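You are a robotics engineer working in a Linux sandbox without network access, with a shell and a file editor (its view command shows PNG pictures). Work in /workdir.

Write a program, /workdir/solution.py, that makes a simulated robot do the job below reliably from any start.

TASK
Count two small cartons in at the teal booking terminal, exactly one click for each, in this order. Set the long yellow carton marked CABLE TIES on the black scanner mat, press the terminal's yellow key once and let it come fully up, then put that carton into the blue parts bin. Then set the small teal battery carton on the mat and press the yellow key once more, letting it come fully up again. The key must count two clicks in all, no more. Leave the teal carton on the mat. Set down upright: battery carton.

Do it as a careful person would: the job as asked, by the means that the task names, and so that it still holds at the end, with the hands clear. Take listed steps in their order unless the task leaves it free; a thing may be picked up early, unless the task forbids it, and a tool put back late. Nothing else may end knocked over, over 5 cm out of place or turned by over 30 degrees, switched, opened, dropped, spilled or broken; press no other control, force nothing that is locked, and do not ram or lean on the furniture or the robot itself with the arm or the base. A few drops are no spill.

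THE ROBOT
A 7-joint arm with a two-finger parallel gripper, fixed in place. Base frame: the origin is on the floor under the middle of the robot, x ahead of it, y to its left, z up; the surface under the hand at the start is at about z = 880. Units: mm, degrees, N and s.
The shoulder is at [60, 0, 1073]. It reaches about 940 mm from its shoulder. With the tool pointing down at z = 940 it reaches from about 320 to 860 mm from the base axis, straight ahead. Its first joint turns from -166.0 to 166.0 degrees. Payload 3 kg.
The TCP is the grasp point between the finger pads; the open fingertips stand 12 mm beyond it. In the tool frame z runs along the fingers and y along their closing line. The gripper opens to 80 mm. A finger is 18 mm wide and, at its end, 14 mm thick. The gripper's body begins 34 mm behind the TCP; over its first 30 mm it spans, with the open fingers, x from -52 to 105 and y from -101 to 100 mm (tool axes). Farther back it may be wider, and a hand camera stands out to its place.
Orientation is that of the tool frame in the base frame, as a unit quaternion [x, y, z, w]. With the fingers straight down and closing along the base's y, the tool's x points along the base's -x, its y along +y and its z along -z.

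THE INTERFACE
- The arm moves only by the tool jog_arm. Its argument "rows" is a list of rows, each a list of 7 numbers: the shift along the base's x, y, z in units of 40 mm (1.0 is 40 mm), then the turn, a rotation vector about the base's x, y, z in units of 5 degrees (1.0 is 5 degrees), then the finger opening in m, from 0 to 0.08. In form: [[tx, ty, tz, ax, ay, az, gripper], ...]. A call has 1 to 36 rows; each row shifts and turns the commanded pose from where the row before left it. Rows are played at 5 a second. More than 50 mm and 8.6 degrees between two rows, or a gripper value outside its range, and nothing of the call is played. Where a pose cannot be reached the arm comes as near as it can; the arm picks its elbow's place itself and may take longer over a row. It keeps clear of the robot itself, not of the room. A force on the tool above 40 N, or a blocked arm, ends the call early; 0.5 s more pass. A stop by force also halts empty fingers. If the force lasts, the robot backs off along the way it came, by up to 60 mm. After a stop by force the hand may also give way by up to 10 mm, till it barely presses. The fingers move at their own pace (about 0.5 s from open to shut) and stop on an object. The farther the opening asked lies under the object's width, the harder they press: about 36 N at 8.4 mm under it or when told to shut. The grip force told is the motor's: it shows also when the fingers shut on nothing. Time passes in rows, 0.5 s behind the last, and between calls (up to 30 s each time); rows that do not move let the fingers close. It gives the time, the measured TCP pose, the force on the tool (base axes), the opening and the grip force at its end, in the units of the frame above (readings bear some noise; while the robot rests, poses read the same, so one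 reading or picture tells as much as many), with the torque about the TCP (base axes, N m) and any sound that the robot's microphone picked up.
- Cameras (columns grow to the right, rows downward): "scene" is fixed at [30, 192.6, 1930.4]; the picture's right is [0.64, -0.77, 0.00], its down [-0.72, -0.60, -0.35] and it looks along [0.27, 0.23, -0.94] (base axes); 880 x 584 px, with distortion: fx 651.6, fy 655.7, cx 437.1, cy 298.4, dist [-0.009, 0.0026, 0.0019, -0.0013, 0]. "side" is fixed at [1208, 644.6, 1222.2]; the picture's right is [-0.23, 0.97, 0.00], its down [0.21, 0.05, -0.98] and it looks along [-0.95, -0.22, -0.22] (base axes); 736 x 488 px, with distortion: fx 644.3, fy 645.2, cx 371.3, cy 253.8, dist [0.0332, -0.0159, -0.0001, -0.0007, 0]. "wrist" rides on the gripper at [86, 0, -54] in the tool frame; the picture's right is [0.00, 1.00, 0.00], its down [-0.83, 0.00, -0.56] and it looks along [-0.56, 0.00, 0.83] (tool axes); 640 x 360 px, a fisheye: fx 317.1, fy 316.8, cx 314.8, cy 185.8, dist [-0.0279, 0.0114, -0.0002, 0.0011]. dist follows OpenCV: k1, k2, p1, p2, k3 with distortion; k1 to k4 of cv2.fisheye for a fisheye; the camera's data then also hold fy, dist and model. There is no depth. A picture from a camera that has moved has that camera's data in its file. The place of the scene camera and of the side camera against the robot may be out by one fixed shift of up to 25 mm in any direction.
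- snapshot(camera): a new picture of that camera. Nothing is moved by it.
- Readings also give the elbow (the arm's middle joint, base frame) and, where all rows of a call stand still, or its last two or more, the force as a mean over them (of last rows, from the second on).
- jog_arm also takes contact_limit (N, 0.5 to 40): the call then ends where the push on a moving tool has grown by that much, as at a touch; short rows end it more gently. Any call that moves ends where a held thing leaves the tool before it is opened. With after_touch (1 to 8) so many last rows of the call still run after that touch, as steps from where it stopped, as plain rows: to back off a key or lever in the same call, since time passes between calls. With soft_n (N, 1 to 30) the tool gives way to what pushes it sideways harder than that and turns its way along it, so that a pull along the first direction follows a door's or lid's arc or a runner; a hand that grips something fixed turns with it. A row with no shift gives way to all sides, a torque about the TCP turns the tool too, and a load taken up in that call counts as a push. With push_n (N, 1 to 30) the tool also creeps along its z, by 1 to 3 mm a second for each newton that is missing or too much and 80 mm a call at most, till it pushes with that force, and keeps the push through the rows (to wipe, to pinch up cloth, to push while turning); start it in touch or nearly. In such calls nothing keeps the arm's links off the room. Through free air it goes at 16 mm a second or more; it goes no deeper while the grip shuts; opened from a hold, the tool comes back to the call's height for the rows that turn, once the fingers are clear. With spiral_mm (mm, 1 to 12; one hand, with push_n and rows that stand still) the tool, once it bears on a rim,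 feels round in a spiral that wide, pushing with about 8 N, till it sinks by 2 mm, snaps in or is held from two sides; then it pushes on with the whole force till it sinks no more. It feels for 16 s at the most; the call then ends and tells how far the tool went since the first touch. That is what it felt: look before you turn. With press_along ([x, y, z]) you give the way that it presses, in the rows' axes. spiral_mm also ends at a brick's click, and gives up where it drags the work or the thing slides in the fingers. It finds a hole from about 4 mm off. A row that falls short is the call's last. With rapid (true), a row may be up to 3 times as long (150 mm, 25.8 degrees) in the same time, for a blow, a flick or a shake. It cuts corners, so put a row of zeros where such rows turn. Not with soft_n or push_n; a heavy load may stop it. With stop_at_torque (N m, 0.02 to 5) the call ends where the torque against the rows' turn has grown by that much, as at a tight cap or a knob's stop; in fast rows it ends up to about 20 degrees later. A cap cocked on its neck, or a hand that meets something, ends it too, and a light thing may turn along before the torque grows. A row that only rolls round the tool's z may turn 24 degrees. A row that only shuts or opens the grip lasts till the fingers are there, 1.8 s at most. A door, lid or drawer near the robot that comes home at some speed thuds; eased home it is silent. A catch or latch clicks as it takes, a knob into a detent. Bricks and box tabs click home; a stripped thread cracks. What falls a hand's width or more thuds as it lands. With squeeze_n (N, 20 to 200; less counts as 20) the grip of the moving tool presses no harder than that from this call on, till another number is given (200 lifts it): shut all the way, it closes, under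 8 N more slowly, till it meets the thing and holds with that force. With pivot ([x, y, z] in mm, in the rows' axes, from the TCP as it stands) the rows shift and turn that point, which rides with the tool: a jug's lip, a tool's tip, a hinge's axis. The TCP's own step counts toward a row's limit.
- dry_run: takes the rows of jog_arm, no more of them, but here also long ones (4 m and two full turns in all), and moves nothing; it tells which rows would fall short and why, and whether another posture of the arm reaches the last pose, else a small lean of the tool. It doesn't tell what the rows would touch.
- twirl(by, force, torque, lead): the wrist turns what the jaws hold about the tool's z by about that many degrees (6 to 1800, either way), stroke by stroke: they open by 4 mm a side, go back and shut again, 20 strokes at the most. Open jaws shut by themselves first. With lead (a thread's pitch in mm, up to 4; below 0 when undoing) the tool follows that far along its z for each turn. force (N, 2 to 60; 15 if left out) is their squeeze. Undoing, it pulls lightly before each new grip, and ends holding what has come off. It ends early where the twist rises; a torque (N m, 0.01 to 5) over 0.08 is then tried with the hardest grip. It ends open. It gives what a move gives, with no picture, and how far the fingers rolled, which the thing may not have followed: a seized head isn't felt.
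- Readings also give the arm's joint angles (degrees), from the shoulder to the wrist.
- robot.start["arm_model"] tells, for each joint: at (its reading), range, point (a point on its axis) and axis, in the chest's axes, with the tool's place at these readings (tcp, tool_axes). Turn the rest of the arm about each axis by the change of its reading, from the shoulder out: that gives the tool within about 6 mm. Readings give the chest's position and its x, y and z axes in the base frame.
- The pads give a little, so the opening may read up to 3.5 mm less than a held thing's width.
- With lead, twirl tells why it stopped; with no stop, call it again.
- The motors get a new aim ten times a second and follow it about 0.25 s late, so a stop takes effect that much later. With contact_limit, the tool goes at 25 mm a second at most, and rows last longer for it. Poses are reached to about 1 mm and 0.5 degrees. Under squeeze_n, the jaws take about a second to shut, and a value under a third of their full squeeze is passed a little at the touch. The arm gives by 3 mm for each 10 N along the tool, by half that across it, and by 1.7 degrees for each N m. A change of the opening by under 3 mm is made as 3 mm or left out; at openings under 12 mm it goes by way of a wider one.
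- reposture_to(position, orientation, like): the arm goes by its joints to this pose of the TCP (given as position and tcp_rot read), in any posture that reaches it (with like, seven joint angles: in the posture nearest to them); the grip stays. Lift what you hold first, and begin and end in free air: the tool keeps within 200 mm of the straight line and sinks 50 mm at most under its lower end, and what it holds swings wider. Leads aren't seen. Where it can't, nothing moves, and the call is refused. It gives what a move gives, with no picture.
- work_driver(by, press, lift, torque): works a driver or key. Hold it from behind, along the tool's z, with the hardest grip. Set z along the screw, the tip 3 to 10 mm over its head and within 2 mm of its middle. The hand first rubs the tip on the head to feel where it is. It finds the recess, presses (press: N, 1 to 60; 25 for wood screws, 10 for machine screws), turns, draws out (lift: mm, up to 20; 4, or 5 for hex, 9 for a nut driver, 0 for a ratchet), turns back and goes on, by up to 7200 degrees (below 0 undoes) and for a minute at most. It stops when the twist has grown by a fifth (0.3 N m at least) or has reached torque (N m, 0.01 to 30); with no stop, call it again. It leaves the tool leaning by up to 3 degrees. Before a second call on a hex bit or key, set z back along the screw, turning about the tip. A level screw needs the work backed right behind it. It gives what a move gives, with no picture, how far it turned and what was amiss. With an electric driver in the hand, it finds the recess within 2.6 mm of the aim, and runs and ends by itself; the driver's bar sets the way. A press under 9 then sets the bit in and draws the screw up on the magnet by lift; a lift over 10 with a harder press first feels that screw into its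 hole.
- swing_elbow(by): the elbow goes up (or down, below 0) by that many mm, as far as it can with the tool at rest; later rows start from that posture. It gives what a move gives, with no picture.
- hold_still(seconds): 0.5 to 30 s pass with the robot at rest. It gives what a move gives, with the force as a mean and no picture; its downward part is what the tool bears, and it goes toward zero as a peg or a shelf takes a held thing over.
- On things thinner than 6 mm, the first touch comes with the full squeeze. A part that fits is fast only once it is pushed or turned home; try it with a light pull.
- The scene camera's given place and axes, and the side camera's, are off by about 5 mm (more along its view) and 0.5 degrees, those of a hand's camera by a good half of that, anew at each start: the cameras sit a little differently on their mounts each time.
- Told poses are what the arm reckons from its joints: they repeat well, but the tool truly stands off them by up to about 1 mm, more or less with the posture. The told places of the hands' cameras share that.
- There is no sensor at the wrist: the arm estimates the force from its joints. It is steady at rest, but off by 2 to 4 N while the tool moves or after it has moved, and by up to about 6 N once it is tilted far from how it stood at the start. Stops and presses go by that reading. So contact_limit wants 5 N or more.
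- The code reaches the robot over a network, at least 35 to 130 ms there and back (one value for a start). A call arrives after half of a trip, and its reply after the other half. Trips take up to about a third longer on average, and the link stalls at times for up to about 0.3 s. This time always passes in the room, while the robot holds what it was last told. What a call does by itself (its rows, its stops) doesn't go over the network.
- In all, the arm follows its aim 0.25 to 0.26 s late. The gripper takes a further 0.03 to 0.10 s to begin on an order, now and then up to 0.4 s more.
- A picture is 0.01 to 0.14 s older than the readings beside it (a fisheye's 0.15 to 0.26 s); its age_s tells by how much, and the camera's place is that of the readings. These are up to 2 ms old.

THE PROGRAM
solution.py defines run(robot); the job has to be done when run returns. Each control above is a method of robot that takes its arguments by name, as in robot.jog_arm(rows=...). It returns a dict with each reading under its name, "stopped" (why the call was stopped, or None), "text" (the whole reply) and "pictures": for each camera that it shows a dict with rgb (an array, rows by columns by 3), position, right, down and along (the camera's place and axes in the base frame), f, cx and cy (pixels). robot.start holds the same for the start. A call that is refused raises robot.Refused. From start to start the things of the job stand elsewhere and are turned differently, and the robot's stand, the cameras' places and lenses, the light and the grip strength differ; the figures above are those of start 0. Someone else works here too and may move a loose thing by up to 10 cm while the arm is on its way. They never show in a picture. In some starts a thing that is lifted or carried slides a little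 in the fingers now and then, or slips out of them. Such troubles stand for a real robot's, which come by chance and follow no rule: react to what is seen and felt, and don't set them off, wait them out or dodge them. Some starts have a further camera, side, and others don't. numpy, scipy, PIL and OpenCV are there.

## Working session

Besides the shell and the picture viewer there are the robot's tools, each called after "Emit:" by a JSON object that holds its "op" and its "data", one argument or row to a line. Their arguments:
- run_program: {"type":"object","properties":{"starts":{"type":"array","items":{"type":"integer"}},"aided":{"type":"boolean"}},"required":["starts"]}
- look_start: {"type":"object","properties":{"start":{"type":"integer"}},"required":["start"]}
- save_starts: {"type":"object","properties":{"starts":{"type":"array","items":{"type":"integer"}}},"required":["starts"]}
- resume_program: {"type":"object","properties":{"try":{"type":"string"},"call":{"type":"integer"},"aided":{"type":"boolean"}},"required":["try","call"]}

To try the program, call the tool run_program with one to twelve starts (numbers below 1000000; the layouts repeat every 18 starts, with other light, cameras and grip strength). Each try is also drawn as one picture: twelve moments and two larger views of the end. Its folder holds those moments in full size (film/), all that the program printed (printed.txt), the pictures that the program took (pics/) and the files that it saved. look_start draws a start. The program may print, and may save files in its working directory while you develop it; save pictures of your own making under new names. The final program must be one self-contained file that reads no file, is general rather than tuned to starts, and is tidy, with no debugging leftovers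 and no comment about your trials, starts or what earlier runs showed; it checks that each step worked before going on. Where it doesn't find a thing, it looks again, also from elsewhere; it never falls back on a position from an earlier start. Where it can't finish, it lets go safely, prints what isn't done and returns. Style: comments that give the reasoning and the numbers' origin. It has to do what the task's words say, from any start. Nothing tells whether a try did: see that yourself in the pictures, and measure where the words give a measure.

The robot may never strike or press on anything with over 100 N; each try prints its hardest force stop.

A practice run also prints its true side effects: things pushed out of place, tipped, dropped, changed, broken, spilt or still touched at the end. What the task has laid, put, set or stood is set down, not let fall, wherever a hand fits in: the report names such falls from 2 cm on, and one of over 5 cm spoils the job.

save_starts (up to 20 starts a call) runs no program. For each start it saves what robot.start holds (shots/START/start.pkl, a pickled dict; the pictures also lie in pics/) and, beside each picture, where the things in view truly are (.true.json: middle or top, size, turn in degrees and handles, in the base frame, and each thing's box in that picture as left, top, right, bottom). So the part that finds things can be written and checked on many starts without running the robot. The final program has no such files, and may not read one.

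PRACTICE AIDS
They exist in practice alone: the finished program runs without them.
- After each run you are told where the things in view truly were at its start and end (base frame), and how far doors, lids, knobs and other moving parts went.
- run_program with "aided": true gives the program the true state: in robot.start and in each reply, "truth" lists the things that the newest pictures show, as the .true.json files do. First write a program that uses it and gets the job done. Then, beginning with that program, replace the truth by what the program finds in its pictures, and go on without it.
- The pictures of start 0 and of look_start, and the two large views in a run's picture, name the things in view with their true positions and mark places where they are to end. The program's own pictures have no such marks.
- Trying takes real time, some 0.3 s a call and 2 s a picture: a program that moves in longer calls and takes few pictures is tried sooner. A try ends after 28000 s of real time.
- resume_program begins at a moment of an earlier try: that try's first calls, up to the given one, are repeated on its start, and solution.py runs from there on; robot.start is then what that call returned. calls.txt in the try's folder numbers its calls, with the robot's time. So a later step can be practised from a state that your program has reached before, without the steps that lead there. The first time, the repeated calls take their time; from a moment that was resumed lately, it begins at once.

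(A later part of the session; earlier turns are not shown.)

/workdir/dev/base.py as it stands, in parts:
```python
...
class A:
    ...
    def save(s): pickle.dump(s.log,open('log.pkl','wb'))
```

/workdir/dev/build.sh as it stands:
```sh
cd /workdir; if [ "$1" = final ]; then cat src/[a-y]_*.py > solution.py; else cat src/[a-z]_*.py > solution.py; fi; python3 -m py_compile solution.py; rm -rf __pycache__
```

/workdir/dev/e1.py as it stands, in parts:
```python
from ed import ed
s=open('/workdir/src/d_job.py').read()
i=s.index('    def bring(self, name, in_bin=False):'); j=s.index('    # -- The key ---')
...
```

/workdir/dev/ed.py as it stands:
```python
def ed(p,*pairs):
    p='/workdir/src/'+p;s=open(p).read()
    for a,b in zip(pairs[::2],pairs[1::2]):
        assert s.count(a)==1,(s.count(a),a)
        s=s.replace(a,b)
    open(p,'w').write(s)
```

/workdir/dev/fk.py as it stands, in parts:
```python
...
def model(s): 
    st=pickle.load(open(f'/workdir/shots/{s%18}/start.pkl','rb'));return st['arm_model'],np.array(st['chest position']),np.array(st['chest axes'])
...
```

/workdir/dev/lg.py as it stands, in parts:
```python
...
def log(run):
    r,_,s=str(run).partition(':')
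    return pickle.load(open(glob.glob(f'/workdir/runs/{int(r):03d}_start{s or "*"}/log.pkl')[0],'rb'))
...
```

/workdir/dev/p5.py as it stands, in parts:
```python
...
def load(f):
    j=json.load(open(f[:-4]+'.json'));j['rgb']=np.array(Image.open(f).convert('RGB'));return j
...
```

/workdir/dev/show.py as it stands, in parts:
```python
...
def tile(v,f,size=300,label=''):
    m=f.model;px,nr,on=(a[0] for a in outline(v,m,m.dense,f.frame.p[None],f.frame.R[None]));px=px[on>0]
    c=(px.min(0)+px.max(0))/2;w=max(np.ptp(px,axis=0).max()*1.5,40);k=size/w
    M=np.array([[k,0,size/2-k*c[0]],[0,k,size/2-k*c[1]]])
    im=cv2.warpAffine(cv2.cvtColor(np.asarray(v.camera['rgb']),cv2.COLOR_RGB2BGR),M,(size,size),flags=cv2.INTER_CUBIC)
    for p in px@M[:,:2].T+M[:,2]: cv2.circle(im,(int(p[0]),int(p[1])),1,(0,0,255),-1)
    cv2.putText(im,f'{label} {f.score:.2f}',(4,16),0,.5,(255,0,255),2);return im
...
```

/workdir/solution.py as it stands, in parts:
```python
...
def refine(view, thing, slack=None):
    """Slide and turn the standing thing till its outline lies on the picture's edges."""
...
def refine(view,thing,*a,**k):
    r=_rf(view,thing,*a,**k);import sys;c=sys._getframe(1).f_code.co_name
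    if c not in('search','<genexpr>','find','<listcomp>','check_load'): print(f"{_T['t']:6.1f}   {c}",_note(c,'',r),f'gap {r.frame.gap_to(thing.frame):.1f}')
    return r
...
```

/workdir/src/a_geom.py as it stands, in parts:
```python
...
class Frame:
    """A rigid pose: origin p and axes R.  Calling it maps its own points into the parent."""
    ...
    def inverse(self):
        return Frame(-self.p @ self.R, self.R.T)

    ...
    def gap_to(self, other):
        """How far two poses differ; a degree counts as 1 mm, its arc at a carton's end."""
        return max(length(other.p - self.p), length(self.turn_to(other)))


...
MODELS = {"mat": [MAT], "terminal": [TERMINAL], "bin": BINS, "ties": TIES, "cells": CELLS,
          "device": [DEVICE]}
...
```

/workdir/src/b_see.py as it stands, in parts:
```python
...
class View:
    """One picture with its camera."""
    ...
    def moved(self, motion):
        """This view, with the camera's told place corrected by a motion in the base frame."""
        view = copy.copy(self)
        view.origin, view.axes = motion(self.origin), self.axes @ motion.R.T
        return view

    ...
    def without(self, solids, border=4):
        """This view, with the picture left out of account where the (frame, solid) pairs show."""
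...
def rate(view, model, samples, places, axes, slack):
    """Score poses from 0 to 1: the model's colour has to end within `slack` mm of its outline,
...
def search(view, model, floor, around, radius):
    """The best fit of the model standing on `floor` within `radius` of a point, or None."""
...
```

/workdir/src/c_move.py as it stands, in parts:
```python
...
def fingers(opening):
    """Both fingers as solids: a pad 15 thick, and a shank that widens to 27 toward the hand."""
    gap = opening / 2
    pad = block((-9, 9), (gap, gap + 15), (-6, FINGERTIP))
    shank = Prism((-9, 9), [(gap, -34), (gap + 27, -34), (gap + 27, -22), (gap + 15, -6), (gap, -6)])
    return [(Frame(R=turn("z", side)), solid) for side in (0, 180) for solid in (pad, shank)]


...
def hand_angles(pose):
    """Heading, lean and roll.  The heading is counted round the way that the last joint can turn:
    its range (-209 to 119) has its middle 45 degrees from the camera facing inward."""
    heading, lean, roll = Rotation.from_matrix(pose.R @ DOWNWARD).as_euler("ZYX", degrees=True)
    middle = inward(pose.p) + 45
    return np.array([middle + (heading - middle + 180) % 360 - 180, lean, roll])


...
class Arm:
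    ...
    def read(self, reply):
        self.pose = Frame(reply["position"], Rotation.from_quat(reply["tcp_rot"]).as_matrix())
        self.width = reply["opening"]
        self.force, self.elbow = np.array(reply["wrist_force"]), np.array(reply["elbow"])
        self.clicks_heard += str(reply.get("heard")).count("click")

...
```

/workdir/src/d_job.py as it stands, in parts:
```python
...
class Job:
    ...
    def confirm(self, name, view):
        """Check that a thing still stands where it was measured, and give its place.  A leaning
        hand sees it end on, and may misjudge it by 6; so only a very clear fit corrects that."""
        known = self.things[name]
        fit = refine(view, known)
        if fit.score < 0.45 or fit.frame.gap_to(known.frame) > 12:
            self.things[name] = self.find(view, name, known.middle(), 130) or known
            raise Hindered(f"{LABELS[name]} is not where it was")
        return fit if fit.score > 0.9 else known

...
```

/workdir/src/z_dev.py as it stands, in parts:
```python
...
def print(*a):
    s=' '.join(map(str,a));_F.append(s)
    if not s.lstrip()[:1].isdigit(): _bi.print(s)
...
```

View /workdir/v/a.png

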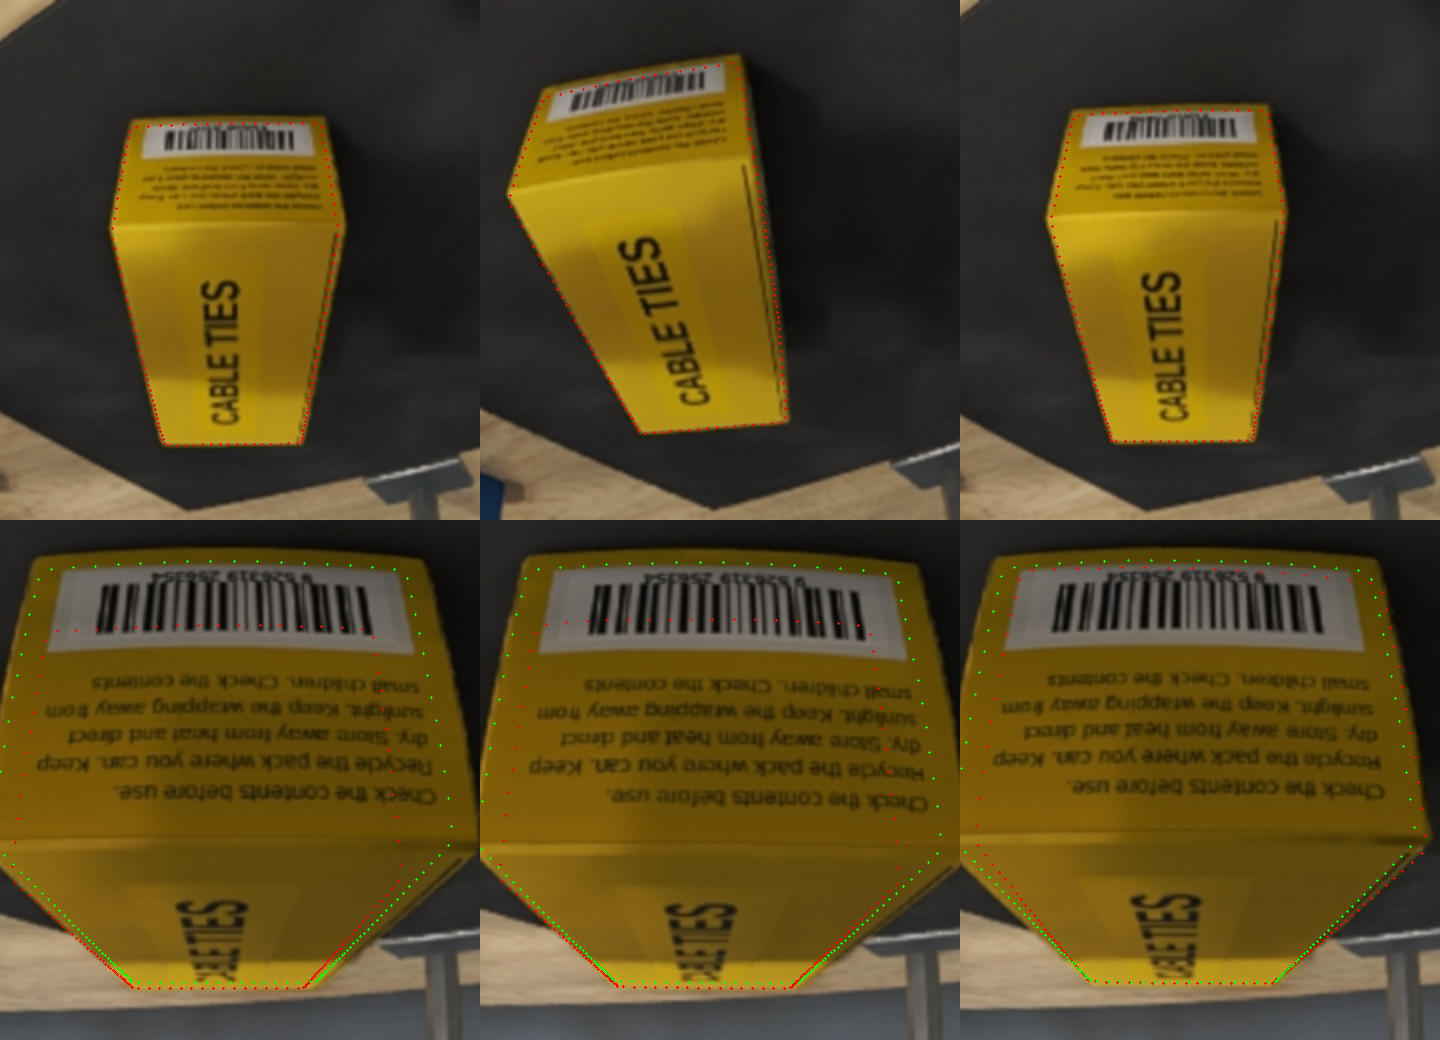

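```bash
cd /workdir/dev; cat > p11.py <<'E'
import re,glob,os
from lg import *
R=[]
for f in sorted(glob.glob('/workdir/runs/0[34]*_start*/log.pkl')):
    d=f.split('/')[-2]
    if d[:3] in('040','041') or not os.path.exists(f[:-7]+'dev.txt'): continue
    m=re.search(r'survey mount (\[.*?\]) (\[.*?\])',open(f[:-7]+'dev.txt').read())
    if not m: continue
    mount=Frame(eval(m[1]),Rotation.from_euler('ZYX',eval(m[2]),degrees=True).as_matrix())
    L=pickle.load(open(f,'rb'))
    for i,e in enumerate(L):
        if not e['fits'] or e['fits'][0][0]!='confirm' or not L[i-1]['fits']: continue
        c=e['fits'][0];k=L[i-1]['fits'][0];model=MODELS[k[1][0]][k[1][1]];K=Frame(k[2],k[3])
        pose=Frame(e['p'],e['R']);v=View(e['pic']).moved(pose@mount@pose.inverse()).without([(pose@a,b) for a,b in fingers(round(e['width']))])
        offs=[(0,0,0),(12,0,0),(-12,0,0),(20,0,0),(-20,0,0),(0,8,0),(0,-8,0)]
        P=K(offs);r=rate(v,model,model.dense,P,np.tile(K.R,(len(P),1,1)),5)
        R.append((d+f'#{i}',c[4],Frame(c[2],c[3]).gap_to(K),hand_angles(pose)[1],*r))
A=np.array([r[1:] for r in R]);np.set_printoptions(suppress=True,precision=2)
still=A[:,3]>0.5
print(len(A),still.sum());print(np.percentile(A[still][:,3:],[0,3,10,50,90,97,100],axis=0))
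print('others',np.sort(A[~still][:,3]))
for r in R:
    if r[4]>0.3 and (r[4]<0.85 or r[1]<0.6 or r[2]>8): print(r[0],np.array(r[1:]))
E
python3 p11.py
```

```text
133 129
[[0.9  0.61 0.62 0.54 0.53 0.33 0.27]
 [0.93 0.71 0.71 0.59 0.58 0.39 0.35]
 [0.98 0.77 0.75 0.62 0.6  0.43 0.43]
 [1.   0.87 0.87 0.71 0.67 0.53 0.52]
 [1.   0.94 0.96 0.86 0.83 0.58 0.58]
 [1.   0.96 0.97 0.88 0.86 0.61 0.61]
 [1.   0.97 0.97 0.89 0.89 0.66 0.65]]
others [0.   0.   0.01 0.04]
036_start276#17 [ 0.7   9.51 39.9   1.    0.87  0.96  0.88  0.81  0.66  0.6 ]
044_start1025#14 [ 0.55 14.01 39.89  0.93  0.87  0.97  0.87  0.82  0.62  0.56]
044_start1025#17 [ 0.64 12.16 40.32  0.91  0.97  0.87  0.82  0.87  0.56  0.65]
```

```bash
cd /workdir/dev; python3 - <<'E'
from ed import ed
ed('d_job.py','''        hand sees it end on, and may misjudge it by 6; so only a very clear fit corrects that."""
        known = self.things[name]
        fit = refine(view, known)
        if fit.score < 0.45 or fit.frame.gap_to(known.frame) > 12:
''','''        hand sees it end on, where a fit may slide by 15 onto the print.  So only a very clear
        fit overrules a measured outline that the picture still bears out to within 5."""
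        known = self.things[name]
        model, frame, fit = known.model, known.frame, refine(view, known)
        if fit.score <= 0.9 and rate(view, model, model.dense, frame.p[None], frame.R[None], 5)[0] > 0.85:
            return known
        if fit.score < 0.45 or fit.frame.gap_to(frame) > 12:
''')
E
cd ..; sh dev/build.sh final; md5sum solution.py; wc -l solution.py; grep -nEi "pickle|open\(|INJECT|truth|_wrap|start [0-9]|trial|debug|layout" solution.py; awk 'length>110' solution.py; python3 -c "print([(s,s%18) for s in [1032,1033,1034,1035,1037,1039,1041,1043,1047,1049,1050,1061]])"
```

```text
d99f948c5daed74863a20d98f10c5c8a  solution.py
1542 solution.py
[(1032, 6), (1033, 7), (1034, 8), (1035, 9), (1037, 11), (1039, 13), (1041, 15), (1043, 17), (1047, 3), (1049, 5), (1050, 6), (1061, 17)]
```

Emit:
{"op": "run_program", "data": {
  "starts": [1032,1033,1034,1035,1037,1039,1041,1043,1047,1049,1050,1061]
}}

```text
start 1032: the program ran to its end; ended at 132 s after 103 calls; force stops 0; side effects: none; picture: runs/045_start1032/film.png
truly, at the start (base frame, mm): cable tie box middle [190.0, 417.0, 900.0], turned -168.0 degrees; scanner mat top [420.0, 678.0, 884.0], turned 0.0 degrees; booking terminal scan key middle [190.0, 760.0, 938.0], slid to -0.0 (shut 0.0, open 3.0); parts bin middle [700.0, 640.0, 920.0], turned 180.0 degrees; battery box middle [342.0, 486.0, 907.0], turned -111.0 degrees; tagged network switch middle [-230.0, 498.0, 895.0], turned 5.0 degrees; tagged direct box middle [0.0, 478.0, 905.0], turned 0.0 degrees; booking terminal power switch middle [0.0, 767.0, 955.0], turned to 50.0 degrees (shut 0.0, open 50.0); booking terminal mode dial middle [90.0, 762.0, 947.0], turned to 0.0 degrees (shut 0.0, open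 100.0)
truly, at the end (base frame, mm): cable tie box middle [703.0, 641.0, 933.0], turned -104.0 degrees; scanner mat top [420.0, 678.0, 884.0], turned 0.0 degrees; booking terminal scan key middle [190.0, 760.0, 938.0], slid to -0.0 (shut 0.0, open 3.0); parts bin middle [700.0, 640.0, 920.0], turned 180.0 degrees; battery box middle [420.0, 616.0, 911.0], turned -120.0 degrees; tagged direct box middle [0.0, 478.0, 905.0], turned 0.0 degrees
truly, parts that move: booking terminal scan key slides from 0 (shut) to 3 (open) mm: -0 at the start, -0 to 3 on the way, -0 at the end; booking terminal power switch turns from 0 (shut) to 50 (open) degrees: 50 at the start, 50 to 50 on the way, 50 at the end; booking terminal mode dial turns from 0 (shut) to 100 (open) degrees: 0 at the start, 0 to 0 on the way, 0 at the end
Counted in with one click: the CABLE TIES carton.
Counted in with one click: the battery carton.

start 1033: the program ran to its end; ended at 148 s after 110 calls; force stops 0; side effects: none; picture: runs/045_start1033/film.png
truly, at the start (base frame, mm): cable tie box middle [346.0, 205.0, 900.0], turned 135.0 degrees; scanner mat top [670.0, 218.0, 884.0], turned -45.0 degrees; booking terminal scan key middle [566.0, 438.0, 938.0], slid to -0.0 (shut 0.0, open 3.0); parts bin middle [842.0, -7.0, 920.0], turned 135.0 degrees; battery box middle [467.0, 71.0, 907.0], turned 135.0 degrees; booking terminal mode dial middle [496.0, 510.0, 947.0], turned to 0.0 degrees (shut 0.0, open 100.0); tagged direct box middle [232.0, 373.0, 905.0], turned -45.0 degrees
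truly, at the end (base frame, mm): cable tie box middle [842.0, -8.0, 933.0], turned 45.0 degrees; scanner mat top [670.0, 218.0, 884.0], turned -45.0 degrees; booking terminal scan key middle [566.0, 438.0, 938.0], slid to -0.0 (shut 0.0, open 3.0); parts bin middle [842.0, -7.0, 920.0], turned 135.0 degrees; battery box middle [636.0, 183.0, 911.0], turned -165.0 degrees; tagged direct box middle [232.0, 373.0, 905.0], turned -45.0 degrees; booking terminal mode dial middle [496.0, 510.0, 947.0], turned to 0.0 degrees (shut 0.0, open 100.0); booking terminal power switch middle [436.0, 577.0, 955.0], turned to 50.0 degrees (shut 0.0, open 50.0)
truly, parts that move: booking terminal scan key slides from 0 (shut) to 3 (open) mm: -0 at the start, -0 to 3 on the way, -0 at the end; booking terminal mode dial turns from 0 (shut) to 100 (open) degrees: 0 at the start, 0 to 0 on the way, 0 at the end; booking terminal power switch turns from 0 (shut) to 50 (open) degrees: 50 at the start, 50 to 50 on the way, 50 at the end
Hindered: the CABLE TIES carton is not where it was.
Counted in with one click: the CABLE TIES carton.
Counted in with one click: the battery carton.

start 1034: the program ran to its end; ended at 158 s after 118 calls; force stops 0; side effects: none; picture: runs/045_start1034/film.png
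truly, at the start (base frame, mm): cable tie box middle [108.0, 437.0, 900.0], turned -17.0 degrees; scanner mat top [370.0, 578.0, 884.0], turned 0.0 degrees; booking terminal scan key middle [140.0, 660.0, 938.0], slid to -0.0 (shut 0.0, open 3.0); parts bin middle [650.0, 540.0, 920.0], turned 180.0 degrees; battery box middle [410.0, 309.0, 907.0], turned 70.0 degrees; booking terminal power switch middle [-50.0, 667.0, 955.0], turned to 50.0 degrees (shut 0.0, open 50.0); booking terminal mode dial middle [40.0, 662.0, 947.0], turned to 0.0 degrees (shut 0.0, open 100.0); tagged direct box middle [-50.0, 378.0, 905.0], turned 0.0 degrees; tagged network switch middle [-280.0, 398.0, 895.0], turned 5.0 degrees
truly, at the end (base frame, mm): cable tie box middle [649.0, 540.0, 933.0], turned -90.0 degrees; scanner mat top [370.0, 578.0, 884.0], turned 0.0 degrees; booking terminal scan key middle [140.0, 660.0, 938.0], slid to -0.0 (shut 0.0, open 3.0); parts bin middle [650.0, 540.0, 920.0], turned 180.0 degrees; battery box middle [369.0, 528.0, 911.0], turned 60.0 degrees; tagged direct box middle [-50.0, 378.0, 905.0], turned 0.0 degrees; booking terminal mode dial middle [40.0, 662.0, 947.0], turned to 0.0 degrees (shut 0.0, open 100.0); booking terminal power switch middle [-50.0, 667.0, 955.0], turned to 50.0 degrees (shut 0.0, open 50.0)
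truly, parts that move: booking terminal scan key slides from 0 (shut) to 3 (open) mm: -0 at the start, -0 to 3 on the way, -0 at the end; booking terminal power switch turns from 0 (shut) to 50 (open) degrees: 50 at the start, 50 to 50 on the way, 50 at the end; booking terminal mode dial turns from 0 (shut) to 100 (open) degrees: 0 at the start, 0 to 0 on the way, 0 at the end
The fingers have lost the CABLE TIES carton.
Counted in with one click: the CABLE TIES carton.
Counted in with one click: the battery carton.

start 1035: the program ran to its end; ended at 140 s after 108 calls; force stops 0; side effects: none; picture: runs/045_start1035/film.png
truly, at the start (base frame, mm): cable tie box middle [431.0, 195.0, 900.0], turned 56.0 degrees; scanner mat top [741.0, 147.0, 884.0], turned -45.0 degrees; booking terminal scan key middle [636.0, 368.0, 938.0], slid to -0.0 (shut 0.0, open 3.0); parts bin middle [912.0, -78.0, 920.0], turned 135.0 degrees; battery box middle [655.0, -38.0, 907.0], turned -111.0 degrees; tagged direct box middle [303.0, 303.0, 905.0], turned -45.0 degrees; booking terminal mode dial middle [567.0, 440.0, 947.0], turned to 0.0 degrees (shut 0.0, open 100.0)
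truly, at the end (base frame, mm): cable tie box middle [910.0, -82.0, 933.0], turned 45.0 degrees; scanner mat top [741.0, 147.0, 884.0], turned -45.0 degrees; booking terminal scan key middle [636.0, 368.0, 938.0], slid to -0.0 (shut 0.0, open 3.0); parts bin middle [913.0, -79.0, 920.0], turned 135.0 degrees; battery box middle [706.0, 111.0, 911.0], turned -165.0 degrees; tagged direct box middle [303.0, 303.0, 905.0], turned -45.0 degrees; booking terminal mode dial middle [567.0, 440.0, 947.0], turned to 0.0 degrees (shut 0.0, open 100.0); booking terminal power switch middle [507.0, 507.0, 955.0], turned to 50.0 degrees (shut 0.0, open 50.0)
truly, parts that move: booking terminal scan key slides from 0 (shut) to 3 (open) mm: -0 at the start, -0 to 3 on the way, -0 at the end; booking terminal mode dial turns from 0 (shut) to 100 (open) degrees: 0 at the start, 0 to 0 on the way, 0 at the end; booking terminal power switch turns from 0 (shut) to 50 (open) degrees: 50 at the start, 50 to 50 on the way, 50 at the end
Hindered: the CABLE TIES carton is not where it was.
Counted in with one click: the CABLE TIES carton.
Counted in with one click: the battery carton.

start 1037: the program ran to its end; ended at 150 s after 108 calls; force stops 0; side effects: none; picture: runs/045_start1037/film.png
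truly, at the start (base frame, mm): cable tie box middle [216.0, 772.0, 900.0], turned -2.0 degrees; scanner mat top [423.0, 607.0, 884.0], turned -45.0 degrees; booking terminal scan key middle [318.0, 827.0, 938.0], slid to -0.0 (shut 0.0, open 3.0); parts bin middle [594.0, 382.0, 920.0], turned 135.0 degrees; battery box middle [169.0, 493.0, 907.0], turned -42.0 degrees; marker pen middle [402.0, 288.0, 889.0], turned 25.0 degrees; job card middle [578.0, 225.0, 880.0], turned -45.0 degrees; box of fuses middle [573.0, 361.0, 898.0], turned 130.0 degrees; box of fuses middle [615.0, 403.0, 898.0], turned 128.0 degrees
truly, at the end (base frame, mm): cable tie box middle [593.0, 380.0, 933.0], turned -135.0 degrees; scanner mat top [423.0, 607.0, 884.0], turned -45.0 degrees; booking terminal scan key middle [318.0, 827.0, 938.0], slid to -0.0 (shut 0.0, open 3.0); parts bin middle [594.0, 382.0, 920.0], turned 135.0 degrees; battery box middle [387.0, 570.0, 911.0], turned -119.0 degrees; marker pen middle [402.0, 288.0, 889.0], turned 25.0 degrees
truly, parts that move: booking terminal scan key slides from 0 (shut) to 3 (open) mm: -0 at the start, -0 to 3 on the way, -0 at the end; booking terminal mode dial turns from 0 (shut) to 100 (open) degrees: 0 at the start, 0 to 0 on the way, 0 at the end; booking terminal power switch turns from 0 (shut) to 50 (open) degrees: 50 at the start, 50 to 50 on the way, 50 at the end
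Hindered: the CABLE TIES carton is not where it was.
Counted in with one click: the CABLE TIES carton.
Counted in with one click: the battery carton.

start 1039: the program ran to its end; ended at 37 s after 23 calls; force stops 0; side effects: none; picture: runs/045_start1039/film.png
truly, at the start (base frame, mm): cable tie box middle [587.0, -116.0, 900.0], turned 35.0 degrees; scanner mat top [678.0, -320.0, 884.0], turned -90.0 degrees; booking terminal scan key middle [760.0, -90.0, 938.0], slid to -0.0 (shut 0.0, open 3.0); parts bin middle [640.0, -600.0, 920.0], turned 90.0 degrees; battery box middle [402.0, -300.0, 907.0], turned 129.0 degrees; marker pen middle [438.0, -530.0, 889.0], turned -20.0 degrees
truly, at the end (base frame, mm): cable tie box middle [587.0, -116.0, 900.0], turned 35.0 degrees; scanner mat top [678.0, -320.0, 884.0], turned -90.0 degrees; booking terminal scan key middle [760.0, -90.0, 938.0], slid to -0.0 (shut 0.0, open 3.0); parts bin middle [640.0, -600.0, 920.0], turned 90.0 degrees; battery box middle [402.0, -300.0, 907.0], turned 129.0 degrees; tagged direct box middle [478.0, 100.0, 905.0], turned -90.0 degrees; booking terminal mode dial middle [762.0, 10.0, 947.0], turned to 0.0 degrees (shut 0.0, open 100.0); booking terminal power switch middle [767.0, 100.0, 955.0], turned to 50.0 degrees (shut 0.0, open 50.0)
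truly, parts that move: booking terminal scan key slides from 0 (shut) to 3 (open) mm: -0 at the start, -0 to -0 on the way, -0 at the end; booking terminal mode dial turns from 0 (shut) to 100 (open) degrees: 0 at the start, 0 to 0 on the way, 0 at the end; booking terminal power switch turns from 0 (shut) to 50 (open) degrees: 50 at the start, 50 to 50 on the way, 50 at the end
Given up: not found: the scanner mat, the booking terminal.  Not done: find the things; set the CABLE TIES carton on the mat; count the CABLE TIES carton in; put the CABLE TIES carton into the bin; set the battery carton on the mat; count the battery carton in; take the hand clear.

start 1041: the program ran to its end; ended at 162 s after 126 calls; force stops 0; side effects: none; picture: runs/045_start1041/film.png
truly, at the start (base frame, mm): cable tie box middle [459.0, -88.0, 900.0], turned -138.0 degrees; scanner mat top [628.0, -320.0, 884.0], turned -90.0 degrees; booking terminal scan key middle [710.0, -90.0, 938.0], slid to -0.0 (shut 0.0, open 3.0); parts bin middle [590.0, -600.0, 920.0], turned 90.0 degrees; battery box middle [339.0, -153.0, 907.0], turned 58.0 degrees; marker pen middle [388.0, -530.0, 889.0], turned -20.0 degrees
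truly, at the end (base frame, mm): cable tie box middle [589.0, -599.0, 933.0], turned -180.0 degrees; scanner mat top [628.0, -320.0, 884.0], turned -90.0 degrees; booking terminal scan key middle [710.0, -90.0, 938.0], slid to -0.0 (shut 0.0, open 3.0); parts bin middle [590.0, -600.0, 920.0], turned 90.0 degrees; battery box middle [578.0, -348.0, 911.0], turned -45.0 degrees; tagged direct box middle [428.0, 100.0, 905.0], turned -90.0 degrees; booking terminal mode dial middle [712.0, 10.0, 947.0], turned to 0.0 degrees (shut 0.0, open 100.0); booking terminal power switch middle [717.0, 100.0, 955.0], turned to 50.0 degrees (shut 0.0, open 50.0)
truly, parts that move: booking terminal scan key slides from 0 (shut) to 3 (open) mm: -0 at the start, -0 to 3 on the way, -0 at the end; booking terminal mode dial turns from 0 (shut) to 100 (open) degrees: 0 at the start, 0 to 0 on the way, 0 at the end; booking terminal power switch turns from 0 (shut) to 50 (open) degrees: 50 at the start, 50 to 50 on the way, 50 at the end
Hindered: the CABLE TIES carton is not where it was.
The fingers have lost the CABLE TIES carton.
Counted in with one click: the CABLE TIES carton.
Counted in with one click: the battery carton.

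start 1043: the program ran to its end; ended at 126 s after 103 calls; force stops 0; side effects: none; picture: runs/045_start1043/film.png
truly, at the start (base frame, mm): cable tie box middle [151.0, 638.0, 900.0], turned -168.0 degrees; scanner mat top [420.0, 678.0, 884.0], turned 0.0 degrees; booking terminal scan key middle [190.0, 760.0, 938.0], slid to -0.0 (shut 0.0, open 3.0); parts bin middle [700.0, 640.0, 920.0], turned 180.0 degrees; battery box middle [220.0, 531.0, 907.0], turned -118.0 degrees; tagged direct box middle [0.0, 478.0, 905.0], turned 0.0 degrees; tagged network switch middle [-230.0, 498.0, 895.0], turned 5.0 degrees; booking terminal power switch middle [0.0, 767.0, 955.0], turned to 50.0 degrees (shut 0.0, open 50.0)
truly, at the end (base frame, mm): cable tie box middle [703.0, 630.0, 933.0], turned -96.0 degrees; scanner mat top [420.0, 678.0, 884.0], turned 0.0 degrees; booking terminal scan key middle [190.0, 760.0, 938.0], slid to -0.0 (shut 0.0, open 3.0); parts bin middle [700.0, 640.0, 920.0], turned 180.0 degrees; battery box middle [419.0, 628.0, 911.0], turned -120.0 degrees; tagged direct box middle [0.0, 478.0, 905.0], turned 0.0 degrees
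truly, parts that move: booking terminal scan key slides from 0 (shut) to 3 (open) mm: -0 at the start, -0 to 3 on the way, -0 at the end; booking terminal power switch turns from 0 (shut) to 50 (open) degrees: 50 at the start, 50 to 50 on the way, 50 at the end; booking terminal mode dial turns from 0 (shut) to 100 (open) degrees: 0 at the start, 0 to 0 on the way, 0 at the end
Counted in with one click: the CABLE TIES carton.
Counted in with one click: the battery carton.

start 1047: the program ran to its end; ended at 177 s after 131 calls; force stops 0; side effects: none; picture: runs/045_start1047/film.png
truly, at the start (base frame, mm): cable tie box middle [417.0, 134.0, 900.0], turned 135.0 degrees; scanner mat top [741.0, 147.0, 884.0], turned -45.0 degrees; booking terminal scan key middle [636.0, 368.0, 938.0], slid to -0.0 (shut 0.0, open 3.0); parts bin middle [912.0, -78.0, 920.0], turned 135.0 degrees; battery box middle [537.0, 0.0, 907.0], turned 135.0 degrees; marker pen middle [720.0, -171.0, 889.0], turned 25.0 degrees
truly, at the end (base frame, mm): cable tie box middle [909.0, -81.0, 933.0], turned -135.0 degrees; scanner mat top [741.0, 147.0, 884.0], turned -45.0 degrees; booking terminal scan key middle [636.0, 368.0, 938.0], slid to -0.0 (shut 0.0, open 3.0); parts bin middle [912.0, -78.0, 920.0], turned 135.0 degrees; battery box middle [705.0, 112.0, 911.0], turned -165.0 degrees; tagged direct box middle [303.0, 303.0, 905.0], turned -45.0 degrees; booking terminal mode dial middle [567.0, 440.0, 947.0], turned to 0.0 degrees (shut 0.0, open 100.0); booking terminal power switch middle [507.0, 507.0, 955.0], turned to 50.0 degrees (shut 0.0, open 50.0)
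truly, parts that move: booking terminal scan key slides from 0 (shut) to 3 (open) mm: -0 at the start, -0 to 3 on the way, -0 at the end; booking terminal mode dial turns from 0 (shut) to 100 (open) degrees: 0 at the start, 0 to 0 on the way, 0 at the end; booking terminal power switch turns from 0 (shut) to 50 (open) degrees: 50 at the start, 50 to 50 on the way, 50 at the end
Hindered: the parts bin is not where it was.
Counted in with one click: the CABLE TIES carton.
Counted in with one click: the battery carton.

start 1049: the program ran to its end; ended at 129 s after 98 calls; force stops 0; side effects: none; picture: runs/045_start1049/film.png
truly, at the start (base frame, mm): cable tie box middle [215.0, 438.0, 900.0], turned 26.0 degrees; scanner mat top [270.0, 678.0, 884.0], turned 0.0 degrees; booking terminal scan key middle [40.0, 760.0, 938.0], slid to -0.0 (shut 0.0, open 3.0); parts bin middle [550.0, 640.0, 920.0], turned 180.0 degrees; battery box middle [57.0, 540.0, 907.0], turned -56.0 degrees; marker pen middle [480.0, 438.0, 889.0], turned 70.0 degrees
truly, at the end (base frame, mm): cable tie box middle [551.0, 635.0, 933.0], turned 90.0 degrees; scanner mat top [270.0, 678.0, 884.0], turned 0.0 degrees; booking terminal scan key middle [40.0, 760.0, 938.0], slid to -0.0 (shut 0.0, open 3.0); parts bin middle [550.0, 640.0, 920.0], turned 180.0 degrees; battery box middle [270.0, 628.0, 911.0], turned -105.0 degrees; tagged direct box middle [-150.0, 478.0, 905.0], turned 0.0 degrees
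truly, parts that move: booking terminal scan key slides from 0 (shut) to 3 (open) mm: -0 at the start, -0 to 3 on the way, -0 at the end; booking terminal mode dial turns from 0 (shut) to 100 (open) degrees: 0 at the start, 0 to 0 on the way, 0 at the end; booking terminal power switch turns from 0 (shut) to 50 (open) degrees: 50 at the start, 50 to 50 on the way, 50 at the end
Counted in with one click: the CABLE TIES carton.
Counted in with one click: the battery carton.

start 1050: the program ran to its end; ended at 137 s after 101 calls; force stops 0; side effects: none; picture: runs/045_start1050/film.png
truly, at the start (base frame, mm): cable tie box middle [190.0, 417.0, 900.0], turned -168.0 degrees; scanner mat top [420.0, 678.0, 884.0], turned 0.0 degrees; booking terminal scan key middle [190.0, 760.0, 938.0], slid to -0.0 (shut 0.0, open 3.0); parts bin middle [700.0, 640.0, 920.0], turned 180.0 degrees; battery box middle [342.0, 486.0, 907.0], turned -111.0 degrees; tagged direct box middle [0.0, 478.0, 905.0], turned 0.0 degrees
truly, at the end (base frame, mm): cable tie box middle [704.0, 640.0, 933.0], turned -105.0 degrees; scanner mat top [420.0, 678.0, 884.0], turned 0.0 degrees; booking terminal scan key middle [190.0, 760.0, 938.0], slid to -0.0 (shut 0.0, open 3.0); parts bin middle [700.0, 640.0, 920.0], turned 180.0 degrees; battery box middle [420.0, 628.0, 911.0], turned -120.0 degrees; tagged direct box middle [0.0, 478.0, 905.0], turned 0.0 degrees
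truly, parts that move: booking terminal scan key slides from 0 (shut) to 3 (open) mm: -0 at the start, -0 to 3 on the way, -0 at the end; booking terminal mode dial turns from 0 (shut) to 100 (open) degrees: 0 at the start, 0 to 0 on the way, 0 at the end; booking terminal power switch turns from 0 (shut) to 50 (open) degrees: 50 at the start, 50 to 50 on the way, 50 at the end
Counted in with one click: the CABLE TIES carton.
Counted in with one click: the battery carton.

start 1061: the program ran to its end; ended at 149 s after 116 calls; force stops 0; side effects: none; picture: runs/045_start1061/film.png
truly, at the start (base frame, mm): cable tie box middle [151.0, 638.0, 900.0], turned -168.0 degrees; scanner mat top [420.0, 678.0, 884.0], turned 0.0 degrees; booking terminal scan key middle [190.0, 760.0, 938.0], slid to -0.0 (shut 0.0, open 3.0); parts bin middle [700.0, 640.0, 920.0], turned 180.0 degrees; battery box middle [220.0, 531.0, 907.0], turned -118.0 degrees; tagged direct box middle [0.0, 478.0, 905.0], turned 0.0 degrees; booking terminal mode dial middle [90.0, 762.0, 947.0], turned to 0.0 degrees (shut 0.0, open 100.0)
truly, at the end (base frame, mm): cable tie box middle [704.0, 641.0, 933.0], turned -104.0 degrees; scanner mat top [420.0, 678.0, 884.0], turned 0.0 degrees; booking terminal scan key middle [190.0, 760.0, 938.0], slid to -0.0 (shut 0.0, open 3.0); parts bin middle [700.0, 640.0, 920.0], turned 180.0 degrees; battery box middle [419.0, 627.0, 911.0], turned -120.0 degrees; tagged direct box middle [0.0, 478.0, 905.0], turned 0.0 degrees
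truly, parts that move: booking terminal scan key slides from 0 (shut) to 3 (open) mm: -0 at the start, -0 to 3 on the way, -0 at the end; booking terminal mode dial turns from 0 (shut) to 100 (open) degrees: 0 at the start, 0 to 0 on the way, 0 at the end; booking terminal power switch turns from 0 (shut) to 50 (open) degrees: 50 at the start, 50 to 50 on the way, 50 at the end
Hindered: the fingers closed to 0 mm on the battery carton.
Counted in with one click: the CABLE TIES carton.
Counted in with one click: the battery carton.
```

```bash
cd /workdir; cp solution.py dev/final_045.py; ls runs/045_start1039/pics/*.png | xargs -n1 basename | tr '\n' ' '; mkdir -p dev/keep; cp -r runs/045_start1039/pics dev/keep/1039; python3 - <<'E'
from PIL import Image
import glob
fs=[sorted(glob.glob('runs/045_start1039/pics/*_scene.png'))[0]]+sorted(glob.glob('runs/045_start1039/pics/*_wrist.png'))[:3]
im=Image.new('RGB',(1280,720))
for i,f in enumerate(fs): im.paste(Image.open(f).resize((640,360)),((i%2)*640,(i//2)*360))
im.save('v/m1039.png')
E
```

```text
000_scene.png 000_side.png 000_wrist.png 001_scene.png 006_wrist.png 011_wrist.png 016_wrist.png 021_wrist.png 026_wrist.png 
```

View /workdir/v/m1039.png

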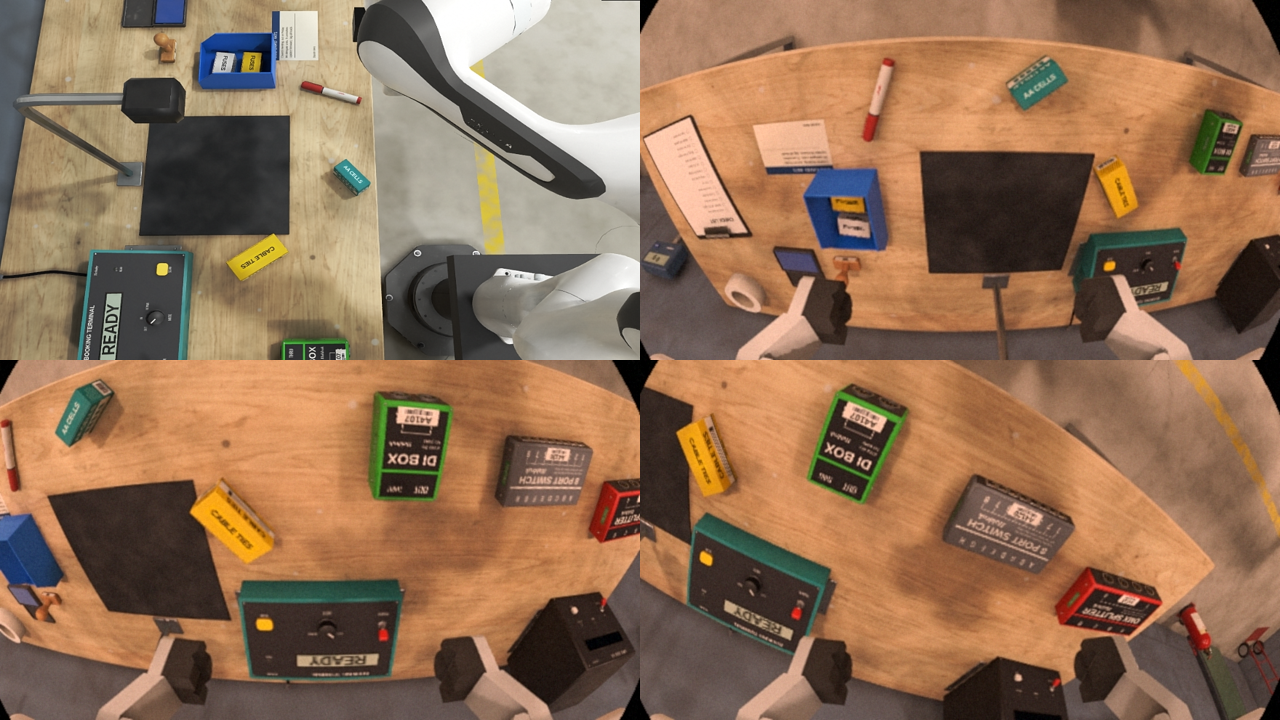

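Emit:
{"op": "save_starts", "data": {
  "starts": [1039,2000,2001,2002,2003,2004,2005,2006,2007,2008,2009,2010,2011,2012,2013,2014,2015,2016,2017,2018]
}}

```text
shots/1039: start.pkl, pics/000_scene.true.json, pics/000_wrist.true.json, pics/000_side.true.json
shots/2000: start.pkl, pics/000_scene.true.json, pics/000_wrist.true.json, pics/000_side.true.json
shots/2001: start.pkl, pics/000_scene.true.json, pics/000_wrist.true.json, pics/000_side.true.json
shots/2002: start.pkl, pics/000_scene.true.json, pics/000_wrist.true.json, pics/000_side.true.json
shots/2003: start.pkl, pics/000_scene.true.json, pics/000_wrist.true.json, pics/000_side.true.json
shots/2004: start.pkl, pics/000_scene.true.json, pics/000_wrist.true.json, pics/000_side.true.json
shots/2005: start.pkl, pics/000_scene.true.json, pics/000_wrist.true.json, pics/000_side.true.json
shots/2006: start.pkl, pics/000_scene.true.json, pics/000_wrist.true.json, pics/000_side.true.json
shots/2007: start.pkl, pics/000_scene.true.json, pics/000_wrist.true.json, pics/000_side.true.json
shots/2008: start.pkl, pics/000_scene.true.json, pics/000_wrist.true.json, pics/000_side.true.json
shots/2009: start.pkl, pics/000_scene.true.json, pics/000_wrist.true.json, pics/000_side.true.json
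shots/2010: start.pkl, pics/000_scene.true.json, pics/000_wrist.true.json, pics/000_side.true.json
shots/2011: start.pkl, pics/000_scene.true.json, pics/000_wrist.true.json, pics/000_side.true.json
shots/2012: start.pkl, pics/000_scene.true.json, pics/000_wrist.true.json, pics/000_side.true.json
shots/2013: start.pkl, pics/000_scene.true.json, pics/000_wrist.true.json, pics/000_side.true.json
shots/2014: start.pkl, pics/000_scene.true.json, pics/000_wrist.true.json, pics/000_side.true.json
shots/2015: start.pkl, pics/000_scene.true.json, pics/000_wrist.true.json, pics/000_side.true.json
shots/2016: start.pkl, pics/000_scene.true.json, pics/000_wrist.true.json, pics/000_side.true.json
shots/2017: start.pkl, pics/000_scene.true.json, pics/000_wrist.true.json, pics/000_side.true.json
shots/2018: start.pkl, pics/000_scene.true.json, pics/000_wrist.true.json, pics/000_side.true.json
```

Emit:
{"op": "save_starts", "data": {
  "starts": [2019,2020,2021,2022,2023,2024,2025,2026,2027,2028,2029,2030,2031,2032,2033,2034,2035,2036,2037,2038]
}}

```text
shots/2019: start.pkl, pics/000_scene.true.json, pics/000_wrist.true.json, pics/000_side.true.json
shots/2020: start.pkl, pics/000_scene.true.json, pics/000_wrist.true.json, pics/000_side.true.json
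shots/2021: start.pkl, pics/000_scene.true.json, pics/000_wrist.true.json, pics/000_side.true.json
shots/2022: start.pkl, pics/000_scene.true.json, pics/000_wrist.true.json, pics/000_side.true.json
shots/2023: start.pkl, pics/000_scene.true.json, pics/000_wrist.true.json, pics/000_side.true.json
shots/2024: start.pkl, pics/000_scene.true.json, pics/000_wrist.true.json, pics/000_side.true.json
shots/2025: start.pkl, pics/000_scene.true.json, pics/000_wrist.true.json, pics/000_side.true.json
shots/2026: start.pkl, pics/000_scene.true.json, pics/000_wrist.true.json, pics/000_side.true.json
shots/2027: start.pkl, pics/000_scene.true.json, pics/000_wrist.true.json, pics/000_side.true.json
shots/2028: start.pkl, pics/000_scene.true.json, pics/000_wrist.true.json, pics/000_side.true.json
shots/2029: start.pkl, pics/000_scene.true.json, pics/000_wrist.true.json, pics/000_side.true.json
shots/2030: start.pkl, pics/000_scene.true.json, pics/000_wrist.true.json, pics/000_side.true.json
shots/2031: start.pkl, pics/000_scene.true.json, pics/000_wrist.true.json, pics/000_side.true.json
shots/2032: start.pkl, pics/000_scene.true.json, pics/000_wrist.true.json, pics/000_side.true.json
shots/2033: start.pkl, pics/000_scene.true.json, pics/000_wrist.true.json, pics/000_side.true.json
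shots/2034: start.pkl, pics/000_scene.true.json, pics/000_wrist.true.json, pics/000_side.true.json
shots/2035: start.pkl, pics/000_scene.true.json, pics/000_wrist.true.json, pics/000_side.true.json
shots/2036: start.pkl, pics/000_scene.true.json, pics/000_wrist.true.json, pics/000_side.true.json
shots/2037: start.pkl, pics/000_scene.true.json, pics/000_wrist.true.json, pics/000_side.true.json
shots/2038: start.pkl, pics/000_scene.true.json, pics/000_wrist.true.json, pics/000_side.true.json
```

```bash
cd /workdir; ls shots | wc -l; ls shots/2000 shots/2000/pics; ls shots/*/start.pkl | wc -l
```

```text
118
shots/2000:
pics
start.pkl

shots/2000/pics:
000_scene.json
000_scene.png
000_scene.true.json
000_side.json
000_side.png
000_side.true.json
000_wrist.json
000_wrist.png
000_wrist.true.json
118
```

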